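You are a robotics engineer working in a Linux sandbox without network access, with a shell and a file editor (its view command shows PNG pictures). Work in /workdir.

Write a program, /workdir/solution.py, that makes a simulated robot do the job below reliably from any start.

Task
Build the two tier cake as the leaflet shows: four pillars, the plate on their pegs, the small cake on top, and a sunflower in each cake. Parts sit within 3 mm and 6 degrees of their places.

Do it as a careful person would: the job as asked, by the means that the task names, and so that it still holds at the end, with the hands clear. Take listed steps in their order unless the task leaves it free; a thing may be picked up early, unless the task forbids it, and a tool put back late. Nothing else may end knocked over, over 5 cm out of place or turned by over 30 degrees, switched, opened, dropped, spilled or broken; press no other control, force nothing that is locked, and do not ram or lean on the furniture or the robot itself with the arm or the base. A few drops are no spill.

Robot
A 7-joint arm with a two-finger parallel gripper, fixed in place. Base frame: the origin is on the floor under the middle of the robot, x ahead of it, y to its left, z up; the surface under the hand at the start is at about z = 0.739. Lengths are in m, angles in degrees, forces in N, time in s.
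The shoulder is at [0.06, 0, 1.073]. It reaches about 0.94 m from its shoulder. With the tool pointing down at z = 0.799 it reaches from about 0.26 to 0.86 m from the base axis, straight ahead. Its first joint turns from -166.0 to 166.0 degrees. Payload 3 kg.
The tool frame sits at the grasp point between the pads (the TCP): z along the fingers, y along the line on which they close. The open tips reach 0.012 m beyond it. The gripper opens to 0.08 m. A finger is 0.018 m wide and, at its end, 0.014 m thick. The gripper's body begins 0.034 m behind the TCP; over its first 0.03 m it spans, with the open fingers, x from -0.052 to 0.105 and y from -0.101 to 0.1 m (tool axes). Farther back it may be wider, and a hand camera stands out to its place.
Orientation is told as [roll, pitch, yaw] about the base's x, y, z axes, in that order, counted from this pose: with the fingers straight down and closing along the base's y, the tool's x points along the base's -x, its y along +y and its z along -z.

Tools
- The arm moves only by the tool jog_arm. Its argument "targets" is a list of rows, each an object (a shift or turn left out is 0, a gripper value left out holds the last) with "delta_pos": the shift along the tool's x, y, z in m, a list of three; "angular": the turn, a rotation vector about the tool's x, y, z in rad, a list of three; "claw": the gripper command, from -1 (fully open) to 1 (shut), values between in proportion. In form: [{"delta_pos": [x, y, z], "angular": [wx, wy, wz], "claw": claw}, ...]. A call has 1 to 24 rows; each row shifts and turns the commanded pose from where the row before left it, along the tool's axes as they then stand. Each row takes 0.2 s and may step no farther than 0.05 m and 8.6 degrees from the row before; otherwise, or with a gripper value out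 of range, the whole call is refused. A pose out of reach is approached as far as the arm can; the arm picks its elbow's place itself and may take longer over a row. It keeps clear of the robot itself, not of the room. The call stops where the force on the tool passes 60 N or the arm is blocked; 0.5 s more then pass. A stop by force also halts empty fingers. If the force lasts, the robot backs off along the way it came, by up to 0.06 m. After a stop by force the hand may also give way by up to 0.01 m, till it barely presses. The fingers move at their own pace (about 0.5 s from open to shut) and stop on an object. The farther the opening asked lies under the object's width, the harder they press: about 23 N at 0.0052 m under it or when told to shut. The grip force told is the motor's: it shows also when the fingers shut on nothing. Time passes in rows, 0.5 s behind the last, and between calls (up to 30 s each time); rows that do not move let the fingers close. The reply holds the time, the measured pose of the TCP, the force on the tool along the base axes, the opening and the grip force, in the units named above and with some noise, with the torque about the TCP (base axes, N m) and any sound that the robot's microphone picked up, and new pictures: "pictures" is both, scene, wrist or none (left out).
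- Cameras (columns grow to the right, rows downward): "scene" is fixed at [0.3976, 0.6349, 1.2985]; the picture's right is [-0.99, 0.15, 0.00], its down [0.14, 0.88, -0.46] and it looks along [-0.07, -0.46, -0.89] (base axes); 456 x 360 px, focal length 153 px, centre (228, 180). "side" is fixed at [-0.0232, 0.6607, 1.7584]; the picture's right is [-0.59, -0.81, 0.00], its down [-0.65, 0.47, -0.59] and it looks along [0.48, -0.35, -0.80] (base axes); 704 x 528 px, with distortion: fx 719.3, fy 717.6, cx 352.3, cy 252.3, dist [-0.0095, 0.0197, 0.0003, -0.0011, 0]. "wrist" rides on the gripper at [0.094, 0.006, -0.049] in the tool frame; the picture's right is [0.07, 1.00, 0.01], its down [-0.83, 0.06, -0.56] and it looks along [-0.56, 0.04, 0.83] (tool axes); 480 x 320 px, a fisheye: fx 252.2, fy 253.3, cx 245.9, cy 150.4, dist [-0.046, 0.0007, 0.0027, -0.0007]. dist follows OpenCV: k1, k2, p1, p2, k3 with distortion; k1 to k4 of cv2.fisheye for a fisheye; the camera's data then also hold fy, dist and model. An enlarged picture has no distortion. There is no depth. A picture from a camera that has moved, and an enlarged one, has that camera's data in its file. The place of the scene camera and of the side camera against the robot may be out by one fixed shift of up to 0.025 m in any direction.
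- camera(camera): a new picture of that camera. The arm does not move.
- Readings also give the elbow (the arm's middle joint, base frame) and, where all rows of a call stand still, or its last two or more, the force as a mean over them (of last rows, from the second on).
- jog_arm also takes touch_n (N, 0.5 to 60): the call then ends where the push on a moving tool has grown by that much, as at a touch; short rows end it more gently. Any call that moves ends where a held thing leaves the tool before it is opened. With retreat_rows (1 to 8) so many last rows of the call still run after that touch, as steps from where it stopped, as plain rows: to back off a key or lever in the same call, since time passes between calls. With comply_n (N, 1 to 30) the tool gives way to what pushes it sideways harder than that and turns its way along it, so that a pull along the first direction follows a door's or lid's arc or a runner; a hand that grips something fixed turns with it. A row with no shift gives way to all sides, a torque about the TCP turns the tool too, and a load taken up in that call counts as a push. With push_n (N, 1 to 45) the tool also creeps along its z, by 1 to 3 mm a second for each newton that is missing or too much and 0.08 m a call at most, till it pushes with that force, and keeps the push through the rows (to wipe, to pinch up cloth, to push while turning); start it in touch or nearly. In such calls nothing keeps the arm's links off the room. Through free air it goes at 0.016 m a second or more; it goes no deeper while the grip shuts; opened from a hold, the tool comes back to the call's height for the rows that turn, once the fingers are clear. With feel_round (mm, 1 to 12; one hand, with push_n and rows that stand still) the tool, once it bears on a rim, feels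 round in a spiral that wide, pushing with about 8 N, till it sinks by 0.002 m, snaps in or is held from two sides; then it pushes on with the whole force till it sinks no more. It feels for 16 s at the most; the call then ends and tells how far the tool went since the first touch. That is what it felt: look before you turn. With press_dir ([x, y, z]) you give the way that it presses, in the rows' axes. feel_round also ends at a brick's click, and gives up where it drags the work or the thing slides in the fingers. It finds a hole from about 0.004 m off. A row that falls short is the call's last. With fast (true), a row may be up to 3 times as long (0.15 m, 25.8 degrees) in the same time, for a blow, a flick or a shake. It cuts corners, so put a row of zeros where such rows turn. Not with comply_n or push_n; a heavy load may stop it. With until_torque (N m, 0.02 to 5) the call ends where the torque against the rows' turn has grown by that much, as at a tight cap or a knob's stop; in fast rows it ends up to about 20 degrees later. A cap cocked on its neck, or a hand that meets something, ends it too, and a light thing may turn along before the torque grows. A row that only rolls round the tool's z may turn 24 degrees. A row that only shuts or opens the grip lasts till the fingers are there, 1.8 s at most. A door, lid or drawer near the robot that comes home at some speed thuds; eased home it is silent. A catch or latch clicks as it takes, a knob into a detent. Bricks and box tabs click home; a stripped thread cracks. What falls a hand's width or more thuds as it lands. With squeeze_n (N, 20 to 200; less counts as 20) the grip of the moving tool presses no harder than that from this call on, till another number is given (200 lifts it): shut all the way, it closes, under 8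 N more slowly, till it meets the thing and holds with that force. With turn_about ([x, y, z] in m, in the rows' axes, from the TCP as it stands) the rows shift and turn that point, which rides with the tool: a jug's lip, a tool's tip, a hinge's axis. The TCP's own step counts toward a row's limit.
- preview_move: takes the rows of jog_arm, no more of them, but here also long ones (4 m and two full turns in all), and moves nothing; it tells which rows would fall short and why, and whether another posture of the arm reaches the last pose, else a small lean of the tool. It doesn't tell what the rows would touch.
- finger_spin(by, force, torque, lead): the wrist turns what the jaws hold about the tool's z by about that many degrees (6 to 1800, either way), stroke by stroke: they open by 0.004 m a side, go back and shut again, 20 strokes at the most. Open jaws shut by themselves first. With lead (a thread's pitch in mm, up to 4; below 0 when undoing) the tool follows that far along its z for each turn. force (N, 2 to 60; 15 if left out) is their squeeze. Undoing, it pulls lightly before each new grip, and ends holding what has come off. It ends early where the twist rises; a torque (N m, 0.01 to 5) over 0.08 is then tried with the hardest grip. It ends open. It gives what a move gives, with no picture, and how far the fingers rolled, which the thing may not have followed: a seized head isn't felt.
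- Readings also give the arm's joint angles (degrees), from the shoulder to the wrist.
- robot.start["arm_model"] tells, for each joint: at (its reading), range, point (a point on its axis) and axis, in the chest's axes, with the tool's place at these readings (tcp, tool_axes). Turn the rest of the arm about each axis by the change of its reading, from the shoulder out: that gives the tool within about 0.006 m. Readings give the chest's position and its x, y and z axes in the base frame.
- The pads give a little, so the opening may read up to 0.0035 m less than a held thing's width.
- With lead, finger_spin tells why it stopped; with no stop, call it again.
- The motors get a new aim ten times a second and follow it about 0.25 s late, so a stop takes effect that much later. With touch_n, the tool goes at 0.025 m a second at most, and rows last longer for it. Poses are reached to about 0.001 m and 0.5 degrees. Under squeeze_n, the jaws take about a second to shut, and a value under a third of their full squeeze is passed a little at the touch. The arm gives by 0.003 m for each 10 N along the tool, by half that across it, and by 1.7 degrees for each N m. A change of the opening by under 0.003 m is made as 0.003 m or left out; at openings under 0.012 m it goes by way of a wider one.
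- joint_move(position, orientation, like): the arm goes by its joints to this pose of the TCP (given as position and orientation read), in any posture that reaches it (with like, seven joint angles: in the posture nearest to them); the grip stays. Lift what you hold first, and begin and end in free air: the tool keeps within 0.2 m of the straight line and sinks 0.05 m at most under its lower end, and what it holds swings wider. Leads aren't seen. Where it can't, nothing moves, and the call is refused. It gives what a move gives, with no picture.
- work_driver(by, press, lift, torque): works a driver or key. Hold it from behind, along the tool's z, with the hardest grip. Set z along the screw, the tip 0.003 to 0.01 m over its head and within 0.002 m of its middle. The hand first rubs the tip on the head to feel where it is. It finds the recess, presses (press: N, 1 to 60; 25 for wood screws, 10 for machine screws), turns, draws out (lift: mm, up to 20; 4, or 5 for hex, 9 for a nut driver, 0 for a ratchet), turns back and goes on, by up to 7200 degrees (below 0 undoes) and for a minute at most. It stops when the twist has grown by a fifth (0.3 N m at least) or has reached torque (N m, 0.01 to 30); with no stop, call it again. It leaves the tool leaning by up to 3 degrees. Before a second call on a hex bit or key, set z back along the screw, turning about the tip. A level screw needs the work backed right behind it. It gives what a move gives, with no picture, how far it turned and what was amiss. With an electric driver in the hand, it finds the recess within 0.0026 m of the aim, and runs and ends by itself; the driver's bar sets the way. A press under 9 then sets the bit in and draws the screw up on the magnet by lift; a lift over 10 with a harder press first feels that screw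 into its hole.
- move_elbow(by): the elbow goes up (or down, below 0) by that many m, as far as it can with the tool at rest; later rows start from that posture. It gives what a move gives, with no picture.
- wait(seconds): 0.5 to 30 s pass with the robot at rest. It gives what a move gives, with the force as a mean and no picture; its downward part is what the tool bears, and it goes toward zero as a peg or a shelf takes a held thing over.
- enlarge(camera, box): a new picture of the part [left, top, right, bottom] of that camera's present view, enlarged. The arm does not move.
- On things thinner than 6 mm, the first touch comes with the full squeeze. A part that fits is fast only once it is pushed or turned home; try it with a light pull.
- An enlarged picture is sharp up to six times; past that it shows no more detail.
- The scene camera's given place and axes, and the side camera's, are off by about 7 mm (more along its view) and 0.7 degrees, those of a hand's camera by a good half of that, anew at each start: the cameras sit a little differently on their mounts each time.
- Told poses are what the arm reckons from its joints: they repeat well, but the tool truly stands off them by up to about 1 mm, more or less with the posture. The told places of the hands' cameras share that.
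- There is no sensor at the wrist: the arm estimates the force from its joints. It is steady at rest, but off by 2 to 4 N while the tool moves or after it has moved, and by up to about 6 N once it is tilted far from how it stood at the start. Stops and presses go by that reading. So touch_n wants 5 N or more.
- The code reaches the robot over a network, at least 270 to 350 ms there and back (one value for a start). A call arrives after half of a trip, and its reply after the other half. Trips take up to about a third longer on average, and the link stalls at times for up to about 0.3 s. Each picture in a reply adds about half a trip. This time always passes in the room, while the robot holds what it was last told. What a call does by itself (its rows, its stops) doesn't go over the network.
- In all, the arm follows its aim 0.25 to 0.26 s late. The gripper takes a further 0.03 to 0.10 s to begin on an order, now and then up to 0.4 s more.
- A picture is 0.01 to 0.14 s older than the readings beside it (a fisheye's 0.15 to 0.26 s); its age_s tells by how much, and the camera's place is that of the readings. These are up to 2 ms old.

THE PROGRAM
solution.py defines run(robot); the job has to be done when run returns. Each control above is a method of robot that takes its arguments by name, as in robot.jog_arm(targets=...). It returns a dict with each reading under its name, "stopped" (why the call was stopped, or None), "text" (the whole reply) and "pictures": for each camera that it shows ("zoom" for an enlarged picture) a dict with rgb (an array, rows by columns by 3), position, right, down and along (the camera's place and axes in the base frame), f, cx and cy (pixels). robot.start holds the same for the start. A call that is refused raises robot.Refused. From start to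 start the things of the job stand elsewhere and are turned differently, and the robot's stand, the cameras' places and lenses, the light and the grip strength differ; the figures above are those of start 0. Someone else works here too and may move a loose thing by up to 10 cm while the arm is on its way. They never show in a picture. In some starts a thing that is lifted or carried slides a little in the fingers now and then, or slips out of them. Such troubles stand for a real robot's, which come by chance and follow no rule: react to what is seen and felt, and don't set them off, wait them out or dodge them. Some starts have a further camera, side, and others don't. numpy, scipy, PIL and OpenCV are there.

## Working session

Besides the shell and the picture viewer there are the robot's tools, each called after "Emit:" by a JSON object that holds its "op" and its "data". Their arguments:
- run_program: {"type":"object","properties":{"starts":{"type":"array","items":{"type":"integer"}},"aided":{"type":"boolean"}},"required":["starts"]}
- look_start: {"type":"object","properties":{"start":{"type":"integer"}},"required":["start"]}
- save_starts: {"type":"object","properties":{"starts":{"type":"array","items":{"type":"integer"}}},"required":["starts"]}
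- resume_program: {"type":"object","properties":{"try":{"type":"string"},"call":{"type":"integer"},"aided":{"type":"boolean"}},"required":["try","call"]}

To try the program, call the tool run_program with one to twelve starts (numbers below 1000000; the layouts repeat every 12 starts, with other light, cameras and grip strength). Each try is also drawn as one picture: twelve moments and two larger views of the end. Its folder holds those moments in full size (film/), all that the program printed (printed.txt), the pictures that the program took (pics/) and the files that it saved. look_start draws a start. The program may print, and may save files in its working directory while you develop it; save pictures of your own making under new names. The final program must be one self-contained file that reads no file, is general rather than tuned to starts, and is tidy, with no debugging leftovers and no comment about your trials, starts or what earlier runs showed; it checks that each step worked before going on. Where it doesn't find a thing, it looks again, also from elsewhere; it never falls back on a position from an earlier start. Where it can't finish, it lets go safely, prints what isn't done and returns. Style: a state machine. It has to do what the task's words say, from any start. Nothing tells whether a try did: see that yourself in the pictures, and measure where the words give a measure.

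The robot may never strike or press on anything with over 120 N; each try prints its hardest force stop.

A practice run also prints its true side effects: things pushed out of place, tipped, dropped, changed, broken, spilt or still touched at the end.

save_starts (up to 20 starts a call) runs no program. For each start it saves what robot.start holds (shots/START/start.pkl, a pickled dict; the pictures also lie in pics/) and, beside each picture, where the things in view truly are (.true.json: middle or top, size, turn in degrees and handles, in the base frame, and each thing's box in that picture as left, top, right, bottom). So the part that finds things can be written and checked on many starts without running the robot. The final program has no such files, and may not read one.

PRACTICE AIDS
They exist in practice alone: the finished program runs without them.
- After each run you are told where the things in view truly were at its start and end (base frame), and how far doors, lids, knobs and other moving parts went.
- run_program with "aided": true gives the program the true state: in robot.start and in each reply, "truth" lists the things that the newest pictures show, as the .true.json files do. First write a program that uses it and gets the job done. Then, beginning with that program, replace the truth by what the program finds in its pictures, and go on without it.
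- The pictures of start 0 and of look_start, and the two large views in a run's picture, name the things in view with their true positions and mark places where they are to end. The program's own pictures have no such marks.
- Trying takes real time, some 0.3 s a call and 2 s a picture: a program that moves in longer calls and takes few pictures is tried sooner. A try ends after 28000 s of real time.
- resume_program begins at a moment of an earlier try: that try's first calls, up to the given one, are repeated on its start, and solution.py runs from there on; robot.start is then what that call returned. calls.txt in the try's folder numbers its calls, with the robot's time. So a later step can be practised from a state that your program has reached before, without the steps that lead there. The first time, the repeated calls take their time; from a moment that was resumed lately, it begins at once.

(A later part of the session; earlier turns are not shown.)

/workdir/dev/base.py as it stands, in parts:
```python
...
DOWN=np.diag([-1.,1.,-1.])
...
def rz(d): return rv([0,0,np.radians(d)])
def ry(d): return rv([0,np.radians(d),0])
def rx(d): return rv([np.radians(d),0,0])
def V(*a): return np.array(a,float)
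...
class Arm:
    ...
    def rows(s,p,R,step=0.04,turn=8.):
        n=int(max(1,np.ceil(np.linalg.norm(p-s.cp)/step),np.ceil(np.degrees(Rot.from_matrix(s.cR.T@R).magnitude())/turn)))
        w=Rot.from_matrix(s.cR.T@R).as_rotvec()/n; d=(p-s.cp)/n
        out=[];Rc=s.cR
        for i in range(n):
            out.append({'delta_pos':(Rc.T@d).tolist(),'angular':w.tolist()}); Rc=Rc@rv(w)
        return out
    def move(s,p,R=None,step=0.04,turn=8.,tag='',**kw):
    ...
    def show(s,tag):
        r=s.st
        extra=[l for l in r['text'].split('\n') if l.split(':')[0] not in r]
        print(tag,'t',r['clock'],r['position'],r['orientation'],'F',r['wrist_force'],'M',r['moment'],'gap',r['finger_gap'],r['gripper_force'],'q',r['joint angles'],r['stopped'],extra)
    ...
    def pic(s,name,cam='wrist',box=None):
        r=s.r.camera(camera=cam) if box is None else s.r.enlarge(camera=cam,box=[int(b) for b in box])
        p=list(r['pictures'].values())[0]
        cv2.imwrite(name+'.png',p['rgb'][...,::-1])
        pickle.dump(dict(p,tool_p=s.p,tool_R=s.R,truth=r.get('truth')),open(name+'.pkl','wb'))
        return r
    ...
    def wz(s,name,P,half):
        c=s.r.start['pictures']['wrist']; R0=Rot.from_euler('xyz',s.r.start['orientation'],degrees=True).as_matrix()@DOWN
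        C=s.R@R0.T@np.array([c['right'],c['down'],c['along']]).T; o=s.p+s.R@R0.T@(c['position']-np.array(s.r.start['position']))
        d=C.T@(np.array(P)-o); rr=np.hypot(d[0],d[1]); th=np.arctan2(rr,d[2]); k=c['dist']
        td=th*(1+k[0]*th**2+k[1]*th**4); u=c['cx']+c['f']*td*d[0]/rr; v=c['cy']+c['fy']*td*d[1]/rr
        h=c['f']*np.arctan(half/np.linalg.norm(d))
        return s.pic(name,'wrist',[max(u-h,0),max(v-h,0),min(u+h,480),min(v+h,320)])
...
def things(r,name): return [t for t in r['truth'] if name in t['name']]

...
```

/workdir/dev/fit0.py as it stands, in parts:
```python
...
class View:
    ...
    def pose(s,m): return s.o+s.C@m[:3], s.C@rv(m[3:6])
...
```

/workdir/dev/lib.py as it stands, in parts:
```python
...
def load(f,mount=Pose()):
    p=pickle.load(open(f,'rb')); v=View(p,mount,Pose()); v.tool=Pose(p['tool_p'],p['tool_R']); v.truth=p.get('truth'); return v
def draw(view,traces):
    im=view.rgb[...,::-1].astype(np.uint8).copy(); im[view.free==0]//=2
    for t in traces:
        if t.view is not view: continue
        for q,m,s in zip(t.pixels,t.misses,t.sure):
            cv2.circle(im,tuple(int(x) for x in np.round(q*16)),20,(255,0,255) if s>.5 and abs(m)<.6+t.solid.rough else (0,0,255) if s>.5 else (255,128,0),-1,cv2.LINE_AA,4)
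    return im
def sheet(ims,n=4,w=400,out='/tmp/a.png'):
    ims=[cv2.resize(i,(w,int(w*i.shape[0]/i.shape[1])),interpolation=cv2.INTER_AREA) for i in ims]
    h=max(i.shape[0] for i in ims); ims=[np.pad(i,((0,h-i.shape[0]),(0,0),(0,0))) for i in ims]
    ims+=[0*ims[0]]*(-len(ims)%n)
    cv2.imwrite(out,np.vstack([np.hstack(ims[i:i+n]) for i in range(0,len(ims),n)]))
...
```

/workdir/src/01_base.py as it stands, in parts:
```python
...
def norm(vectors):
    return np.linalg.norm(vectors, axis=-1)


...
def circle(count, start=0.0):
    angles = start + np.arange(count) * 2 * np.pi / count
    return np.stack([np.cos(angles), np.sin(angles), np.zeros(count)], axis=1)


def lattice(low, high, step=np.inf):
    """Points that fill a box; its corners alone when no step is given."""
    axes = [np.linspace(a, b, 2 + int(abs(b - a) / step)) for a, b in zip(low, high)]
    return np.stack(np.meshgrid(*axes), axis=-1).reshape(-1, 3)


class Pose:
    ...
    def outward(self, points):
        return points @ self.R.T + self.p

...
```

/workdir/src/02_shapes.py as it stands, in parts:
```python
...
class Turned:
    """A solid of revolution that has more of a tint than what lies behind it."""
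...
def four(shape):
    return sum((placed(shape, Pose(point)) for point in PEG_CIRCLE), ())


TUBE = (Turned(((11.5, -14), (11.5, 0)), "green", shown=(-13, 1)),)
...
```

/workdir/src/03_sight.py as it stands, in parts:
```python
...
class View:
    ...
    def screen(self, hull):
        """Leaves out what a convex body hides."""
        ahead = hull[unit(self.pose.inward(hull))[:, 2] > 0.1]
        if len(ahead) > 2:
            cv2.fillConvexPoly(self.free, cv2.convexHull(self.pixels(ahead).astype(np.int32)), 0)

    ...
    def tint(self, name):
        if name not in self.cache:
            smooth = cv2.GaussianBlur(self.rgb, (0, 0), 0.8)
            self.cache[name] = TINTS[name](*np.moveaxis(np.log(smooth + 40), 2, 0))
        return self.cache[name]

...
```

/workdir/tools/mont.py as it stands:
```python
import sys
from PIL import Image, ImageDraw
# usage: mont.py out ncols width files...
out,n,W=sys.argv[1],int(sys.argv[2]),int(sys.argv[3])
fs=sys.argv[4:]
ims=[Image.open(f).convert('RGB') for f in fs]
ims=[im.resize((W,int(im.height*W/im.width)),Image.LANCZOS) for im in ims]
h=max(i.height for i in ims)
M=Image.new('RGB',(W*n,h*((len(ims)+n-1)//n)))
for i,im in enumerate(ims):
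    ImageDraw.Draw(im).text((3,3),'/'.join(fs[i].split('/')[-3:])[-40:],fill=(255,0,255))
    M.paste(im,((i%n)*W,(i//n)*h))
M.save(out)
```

View /tmp/a.png

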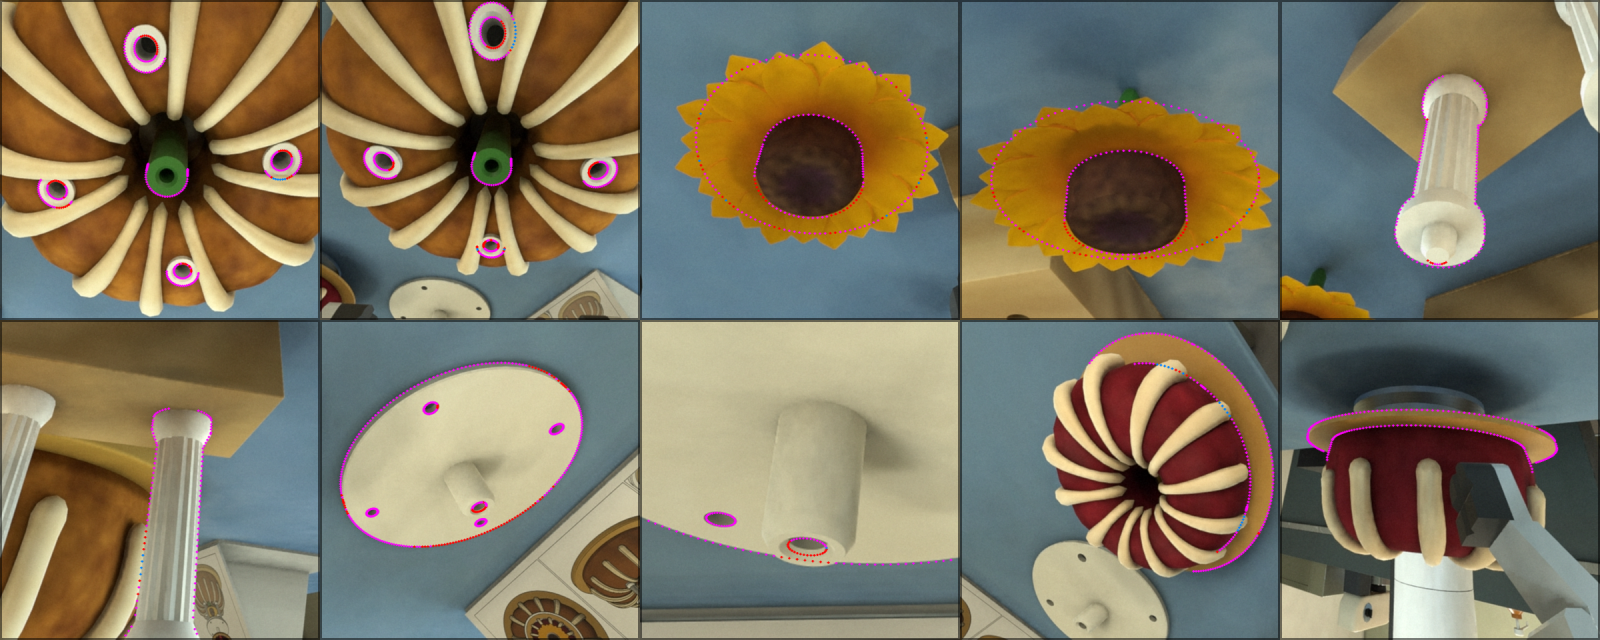

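```bash
cd /workdir && python - <<'E'
s=open('src/02_shapes.py').read()
i=s.index('TUBE = ')
s=s[:i]+'''TUBE = (Turned(((11.6, -14), (11.6, -0.3)), "green", shown=(-13, 1)),)
SOCKET = (Turned(((10.1, -3), (10.1, 0)), "white", shown=(-0.5, 1)), Turned(((5, -2),), "dark"))
LARGE_CAKE = TUBE + four(SOCKET)
FLOWER_SHAPE = (Turned(((17.1, 36.8), (17.1, 46.8), (16, 49), (12, 50), (2, 51.3)), "dark"),
                Turned(((40.7, 41),), "yellow", rough=3.5))
PILLAR_SHAPE = (Turned(((3, 0), (4.5, 2), (4.5, 32.4), (10.1, 32.4), (10.1, 35.6), (7.7, 40.5),
                        (7.7, 84), (10.1, 87.5), (10.1, 91.3), (3.7, 91.3), (3.7, 96), (2.8, 97.6)),
                       "white"),)
PLATE_RIM = (Turned(((78.4, 0.5), (78.4, 6)), "white"),)
PLATE_SHAPE = PLATE_RIM + four((Turned(((4.25, 6),), "dark"),)) + (Turned(((3.9, 35),), "dark"),)
SMALL_CAKE_SHAPE = (Turned(((72.7, 0), (72.7, 2.7), (61, 2.7), (63, 25), (55, 45), (36, 56)), "warm",
                           shown=(-1, 2.8)),
                    Turned(((57.3, 2.8), (58.8, 12), (57.5, 22), (54.7, 32), (48.5, 40)), "red",
                           shown=(0, 14), rough=1))
LARGE_CAKE_HEIGHT = 95.3 * MM


def finger_hulls(gap):
    """The tip and the shank of either finger, in the tool frame."""
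    tip = lattice((-10, -1, -10), (10, 16, 13))
    shank = np.vstack([lattice((-10, 7, -9), (10, 17, -9)), lattice((-13, 14, -36), (13, 40, -36))])
    return [(part * MM + gap / 2 * Y) * (1, side, 1) for side in (-1, 1) for part in (tip, shank)]


'''
open('src/02_shapes.py','w').write(s)
E
cat > src/04_find.py <<'E'
# -------------------------------------------------------------------------------- rough finding

def ramp(value, low, high):
    return np.clip((value - low) / (high - low), 0, 1)


def colour_maps(view):
    """How much each pixel looks like the stuff that the things are made of, from 0 to 1."""
    r, g, b = np.moveaxis(cv2.GaussianBlur(view.rgb, (0, 0), 0.6), 2, 0)
    warm = (r - b) / (r + b + 20)
    white = view.tint("white")
    ridge = white - cv2.morphologyEx(white, cv2.MORPH_OPEN,
                                     cv2.getStructuringElement(cv2.MORPH_ELLIPSE, (23, 23)))
    return {
        "sponge": ramp(warm, 0.3, 0.42) * ramp(g / (r + 5), 0.4, 0.5),
        "velvet": ramp((r - g) / (r + g + 20), 0.2, 0.3) * ramp((r + b - 2 * g) / (r + 20), 0.1, 0.25),
        "petal": ramp((g - 2 * b) / (g + 20), 0.1, 0.4) * ramp(g, 60, 90) * ramp(r - g, -10, 5),
        "stick": ramp(ridge, 0.05, 0.5) * ramp(warm, 0.16, 0.07),
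        "wood": ramp(warm, 0.1, 0.18),
        "paper": ramp(r, 85, 110) * ramp(warm, -0.08, -0.03),
        "white": white,
    }


class Chart:
    """Top views of the table, made from a sweep of plain pictures, and the things that they show."""
    CELL = 3 * MM
    CORNER = np.array([-0.36, -0.93])
    SIZE = (460, 620)

    def __init__(self, views, table, scale):
        self.views, self.table, self.scale = views, table, scale
        self.maps = [colour_maps(view) for view in views]
        self.xy = self.CORNER + np.moveaxis(np.indices(self.SIZE), 0, 2) * self.CELL

    def layers(self, stuff, height):
        """For each view, what it shows at that height over the table, and where it sees at all."""
        points = np.dstack([self.xy, np.full(self.SIZE, self.table + height)])
        for view, maps in zip(self.views, self.maps):
            pixels = view.pixels(points).astype(np.float32)
            seen = cv2.remap(view.free, pixels, None, cv2.INTER_NEAREST)
            yield (cv2.remap(maps[stuff], pixels, None, cv2.INTER_LINEAR),
                   seen * ramp(norm(points - view.pose.p), 0.95, 0.6))

    @staticmethod
    def merged(layers):
        values, weights = (np.array(column) for column in zip(*layers))
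        return ((values * weights).sum(0) / (weights.sum(0) + 0.3)).astype(np.float32)

    def level(self, stuff, height):
        return self.merged(self.layers(stuff, height))

    def ring_mean(self, image, inner, outer):
        half = int(outer * self.scale / self.CELL)
        radii = norm(np.indices((2 * half + 1,) * 2).T - half) * self.CELL / self.scale
        ring = (radii >= inner) & (radii <= outer)
        return cv2.filter2D(image, -1, ring / ring.sum())

    def peaks(self, scores, least, apart):
        """The best places in {height: score}, the best first."""
        heights, stack = list(scores), np.array(list(scores.values()))
        best, found = stack.max(0), []
        while best.max() > least and len(found) < 10:
            cell = np.unravel_index(best.argmax(), self.SIZE)
            found.append((np.r_[self.xy[cell], self.table + heights[stack[:, cell[0], cell[1]].argmax()]], best.max()))
            best[norm(self.xy - self.xy[cell]) < apart] = 0
        return found

    def blobs(self, stuff, heights, radius, around):
        levels = {height: self.level(stuff, height) for height in heights}
        return {height: self.ring_mean(level, 0, radius) - self.ring_mean(level, *around)
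                for height, level in levels.items()}

    def large_cakes(self):
        return self.peaks(self.blobs("sponge", [0.04], 0.125, (0.135, 0.155)), 0.05, 0.2)

    def small_cakes(self):
        return self.peaks(self.blobs("velvet", [0.03, 0.06], 0.056, (0.062, 0.075)), 0.05, 0.1)

    def flowers(self):
        return self.peaks(self.blobs("petal", [0.02, 0.042, 0.075, 0.11], 0.04, (0.046, 0.06)), 0.05, 0.07)

    def plates(self):
        layers = []
        for white, seen in self.layers("white", 0.005):
            steps = []
            for way in circle(24)[:, :2] * self.scale / self.CELL:
                inside, rim, outside = (np.roll(white, np.rint(-way * radius).astype(int), (0, 1))
                                        for radius in (0.045, 0.072, 0.085))
                steps.append(ramp(np.minimum(inside, rim) - outside, 0.03, 0.2))
            layers.append((np.mean(steps, axis=0), ndimage.minimum_filter(seen, 40)))
        return self.peaks({0.005: self.merged(layers)}, 0.05, 0.1)

    def standing_pillars(self):
        levels = [self.level("stick", height * self.scale) for height in (0.05, 0.07, 0.09)]
        score = np.min([self.ring_mean(level, 0, 0.007) for level in levels], axis=0)
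        return self.peaks({0.07: score - self.ring_mean(score, 0.016, 0.024)}, 0.05, 0.035)


E
cat > dev/t2.py <<'E'
exec(open('dev/lib.py').read())
ims=[]
for s in range(12,24):
    vs=[load(f) for f in sorted(glob.glob(f'runs/012_start{s}/sw*.pkl'))]
    for v in vs:
        for h in finger_hulls(.08): v.screen(v.tool.outward(h))
        v.screen(v.tool.outward(lattice((-.05,-.1,-.05),(.035,.1,-.033),.02)))
    T={tuple(t['centre']):t for v in vs for t in v.truth}.values(); L=[t for t in T if 'large' in t['name']][0]
    t0=time.time(); C=Chart(vs,L['foot_top_z'][0],L['size'][0]/.276); out=[]
    for fn,name in (('large_cakes','large'),('small_cakes','red'),('flowers','sunfl'),('plates','plate'),('standing_pillars','pillar')):
        tr=np.array([t['centre'] for t in T if name in t['name']]); pk=getattr(C,fn)()
        d=[norm((tr-p)[:,:2]).min() for p,_ in pk]
        out.append(f"{name[:3]}[{len(tr)}] "+' '.join(f'{sc:.2f}/{e*1e3:.0f}' for (p,sc),e in zip(pk,d) if e<.03)+' x%.2f'%max([sc for (p,sc),e in zip(pk,d) if e>=.03]+[0]))
    print(s,' | '.join(out),'%.1fs'%(time.time()-t0))
    if s in(17,13): ims+=[draw(vs[3],[])]+[(np.dstack([C.maps[3][k] for k in ks])*255).astype(np.uint8) for ks in (('stick','petal','velvet'),('paper','wood','sponge'))]
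sheet(ims,3,480)
E
python dev/t2.py
```

```text
12 lar[1] 0.43/10 x0.21 | red[1] 0.38/4 x0.00 | sun[2] 0.40/5 0.29/8 x0.22 | pla[1] 0.89/3 x0.42 | pil[5] 0.71/7 0.67/4 0.64/4 0.60/3 x0.56 2.1s
13 lar[1] 0.33/3 x0.12 | red[1] 0.36/5 x0.00 | sun[2] 0.42/4 0.34/6 x0.25 | pla[1] 0.92/4 x0.34 | pil[5] 0.75/9 0.69/8 0.68/8 0.65/6 x0.71 2.0s
14 lar[1] 0.40/16 x0.14 | red[1] 0.29/8 x0.00 | sun[2] 0.46/2 0.38/4 x0.25 | pla[1] 0.90/1 x0.36 | pil[5] 0.74/7 0.52/7 0.52/7 0.48/13 x0.59 2.0s
15 lar[1] 0.39/14 x0.28 | red[1] 0.38/8 x0.00 | sun[2] 0.57/2 0.29/28 x0.26 | pla[1] 0.93/5 x0.43 | pil[5] 0.31/8 x0.58 2.0s
16 lar[1] 0.32/15 x0.09 | red[1] 0.35/8 x0.00 | sun[2] 0.52/25 0.40/27 x0.27 | pla[1] 0.84/8 x0.42 | pil[5] 0.58/13 0.58/13 0.55/10 0.45/13 x0.53 1.9s
17 lar[1] 0.41/23 x0.09 | red[1] 0.24/9 x0.00 | sun[2] 0.45/6 0.27/10 x0.26 | pla[1] 0.85/4 x0.38 | pil[5] 0.72/9 0.55/9 0.52/9 x0.59 2.0s
18 lar[1] 0.45/11 x0.17 | red[1] 0.37/3 x0.00 | sun[2] 0.60/1 0.16/20 x0.27 | pla[1] 0.93/2 x0.39 | pil[4] 0.72/4 0.64/7 0.59/8 0.48/6 x0.56 1.9s
19 lar[1]  x0.37 | red[1] 0.28/6 x0.00 | sun[2] 0.29/14 x0.54 | pla[1] 0.92/9 x0.34 | pil[4] 0.75/12 0.71/15 0.67/29 0.60/21 x0.50 2.0s
20 lar[1] 0.32/29 x0.09 | red[1] 0.31/1 x0.00 | sun[2] 0.58/4 x0.41 | pla[1] 0.90/3 x0.31 | pil[5] 0.73/1 0.65/2 0.63/2 0.58/2 x0.55 1.9s
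21 lar[1] 0.38/28 x0.29 | red[1] 0.22/11 x0.00 | sun[2] 0.63/4 0.41/7 x0.28 | pla[1] 0.93/4 x0.38 | pil[5] 0.58/3 0.47/5 0.43/6 x0.50 1.9s
22 lar[1] 0.27/17 x0.10 | red[1] 0.18/0 x0.00 | sun[2] 0.54/21 0.42/7 x0.44 | pla[1] 0.93/9 x0.41 | pil[4] 0.76/5 0.71/4 0.70/7 0.66/8 x0.60 1.9s
23 lar[1]  x0.38 | red[1] 0.37/10 x0.00 | sun[2] 0.67/2 0.54/6 x0.29 | pla[1] 0.88/1 x0.51 | pil[4] 0.62/7 0.42/4 x0.59 2.0s
```

View /tmp/a.png

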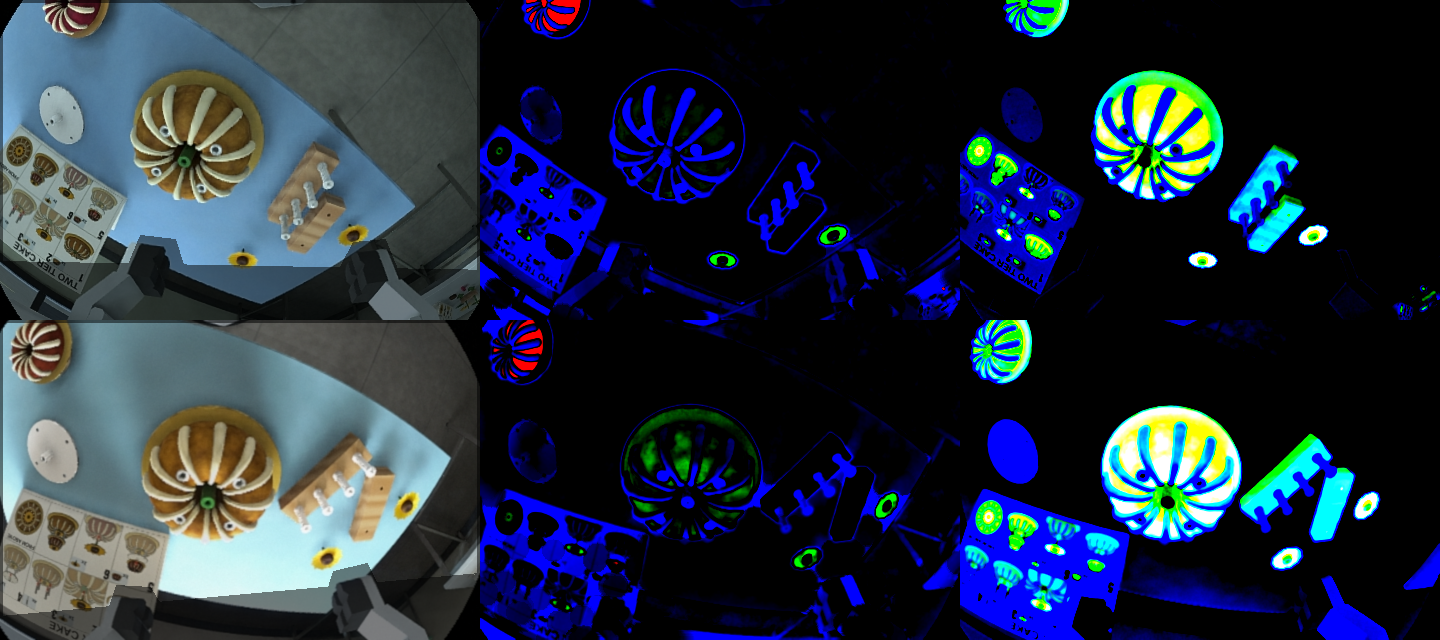

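```bash
cd /workdir && cat > dev/e10.py <<'E'
def main(robot):
    a=Arm(robot); T=robot.start
    print(T['arm_model'])
    def prev(p,R):
        r=robot.preview_move(targets=a.rows(p,R,.2,40)); print({k:v for k,v in r.items() if k!='truth'})
    prev(V(.6,0,.9),DOWN); prev(V(.95,0,.8),DOWN); prev(V(.5,0,1),ry(-70)@DOWN); prev(V(.5,0,1),rx(70)@DOWN); prev(V(.5,0,1),rz(-150)@DOWN)
    c=np.array(things(T,'leaflet')[0]['centre'])
    a.move(V(.5,-.1,1.0),ry(-25)@DOWN); a.pic('all'); a.wz('leaf',c+V(-.02,-.13,-.05),.07)
E
cat dev/base.py dev/e10.py > solution.py
```

```text
(no output)
```

Emit:
{"op": "run_program", "data": {"starts": [0], "aided": true}}

```text
start 0: the program ran to its end; ended at 5 s after 8 calls; force stops 0; side effects: none; picture: runs/013_start0/film.png
truly, at the start (base frame, m): large lemon ring cake middle [0.454, 0.202, 0.789], turned -96.0 degrees; white cake pillar middle [0.306, 0.417, 0.796], turned 109.0 degrees; white cake pillar middle [0.358, 0.433, 0.796], turned -37.0 degrees; white cake pillar middle [0.41, 0.448, 0.796], turned -4.0 degrees; white cake pillar middle [0.462, 0.464, 0.796], turned 155.0 degrees; sunflower pick middle [0.585, 0.542, 0.766], turned 171.0 degrees; white separator plate middle [0.575, -0.087, 0.759], turned -82.0 degrees; red velvet top tier middle [0.386, -0.138, 0.797], turned 104.0 degrees; sunflower pick middle [0.571, 0.72, 0.766], turned -130.0 degrees; round riser middle [0.375, -0.129, 0.754], turned -88.0 degrees; leaflet middle [0.788, -0.047, 0.864], turned -86.0 degrees
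truly, at the end (base frame, m): large lemon ring cake middle [0.454, 0.202, 0.789], turned -96.0 degrees; white cake pillar middle [0.306, 0.417, 0.796], turned 109.0 degrees; white cake pillar middle [0.358, 0.433, 0.796], turned -37.0 degrees; white cake pillar middle [0.41, 0.448, 0.796], turned -4.0 degrees; white cake pillar middle [0.462, 0.464, 0.796], turned 155.0 degrees; sunflower pick middle [0.585, 0.542, 0.766], turned 171.0 degrees; white separator plate middle [0.575, -0.087, 0.759], turned -82.0 degrees; red velvet top tier middle [0.386, -0.138, 0.797], turned 104.0 degrees; sunflower pick middle [0.571, 0.72, 0.766], turned -130.0 degrees; round riser middle [0.375, -0.129, 0.754], turned -88.0 degrees; leaflet middle [0.788, -0.047, 0.864], turned -86.0 degrees
```

```bash
cd /workdir && D=$(ls -d runs/* | tail -1); grep -v '^$' $D/printed.txt | cut -c1-1500; python tools/mont.py /tmp/a.png 2 500 $D/all.png $D/leaf.png
```

```text
{'at': [-6.59, -17.74, -1.7, 145.97, -0.65, 51.75, -7.8], 'range': [[-164.0, 164.0], [-99.0, 99.0], [-164.0, 164.0], [6.0, 174.0], [-164.0, 164.0], [-33.0, 179.0], [-209.0, 119.0]], 'point': [[0.06, 0.0, 0.0], [0.06, 0.0, 0.0], [-0.0356, 0.011, 0.301], [0.0421, -0.0004, 0.3261], [0.3914, -0.0492, 0.1533], [0.3914, -0.0492, 0.1533], [0.4786, -0.0611, 0.0463]], 'axis': [[0.0, 0.0, 1.0], [0.1147, 0.9934, 0.0], [-0.3027, 0.0349, 0.9525], [0.1427, 0.9897, 0.009], [0.7782, -0.1066, -0.6189], [0.1358, 0.9907, 0.0001], [0.0003, 0.0001, -1.0]], 'slides': [False, False, False, False, False, False, False], 'tcp': [0.4786, -0.0611, -0.0537], 'tool_axes': [[-1.0, 0.0001, -0.0003], [0.0001, 1.0, 0.0001], [0.0003, 0.0001, -1.0]]}
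{'stopped': None, 'text': 'every row is in reach', 'every row is in reach': '', 'pictures': {}}
{'stopped': None, 'text': 'would fall short: row 3 (row 3: the arm is stretched; short by 0.092 m and 0.0 degrees; no clear posture reaches the last pose from here)', 'would fall short': 'row 3 (row 3: the arm is stretched; short by 0.092 m and 0.0 degrees; no clear posture reaches the last pose from here)', 'pictures': {}}
{'stopped': None, 'text': 'every row is in reach', 'every row is in reach': '', 'pictures': {}}
{'stopped': None, 'text': 'every row is in reach', 'every row is in reach': '', 'pictures': {}}
{'stopped': None, 'text': 'every row is in reach', 'every row is in reach': '', 'pictures': {}}
 err [-0.4  0.2  0. ] 0.37 t 3.3 [0.4996, -0.0998, 1.0] [0.3, -24.9, 0.1] F [0.0, 1.4, -2.9] M [-0.24, -0.09, 0.04] gap 0.08 0.0 q [-2.0, -18.5, -11.2, 159.0, 9.4, 15.2, -22.3] None []
```

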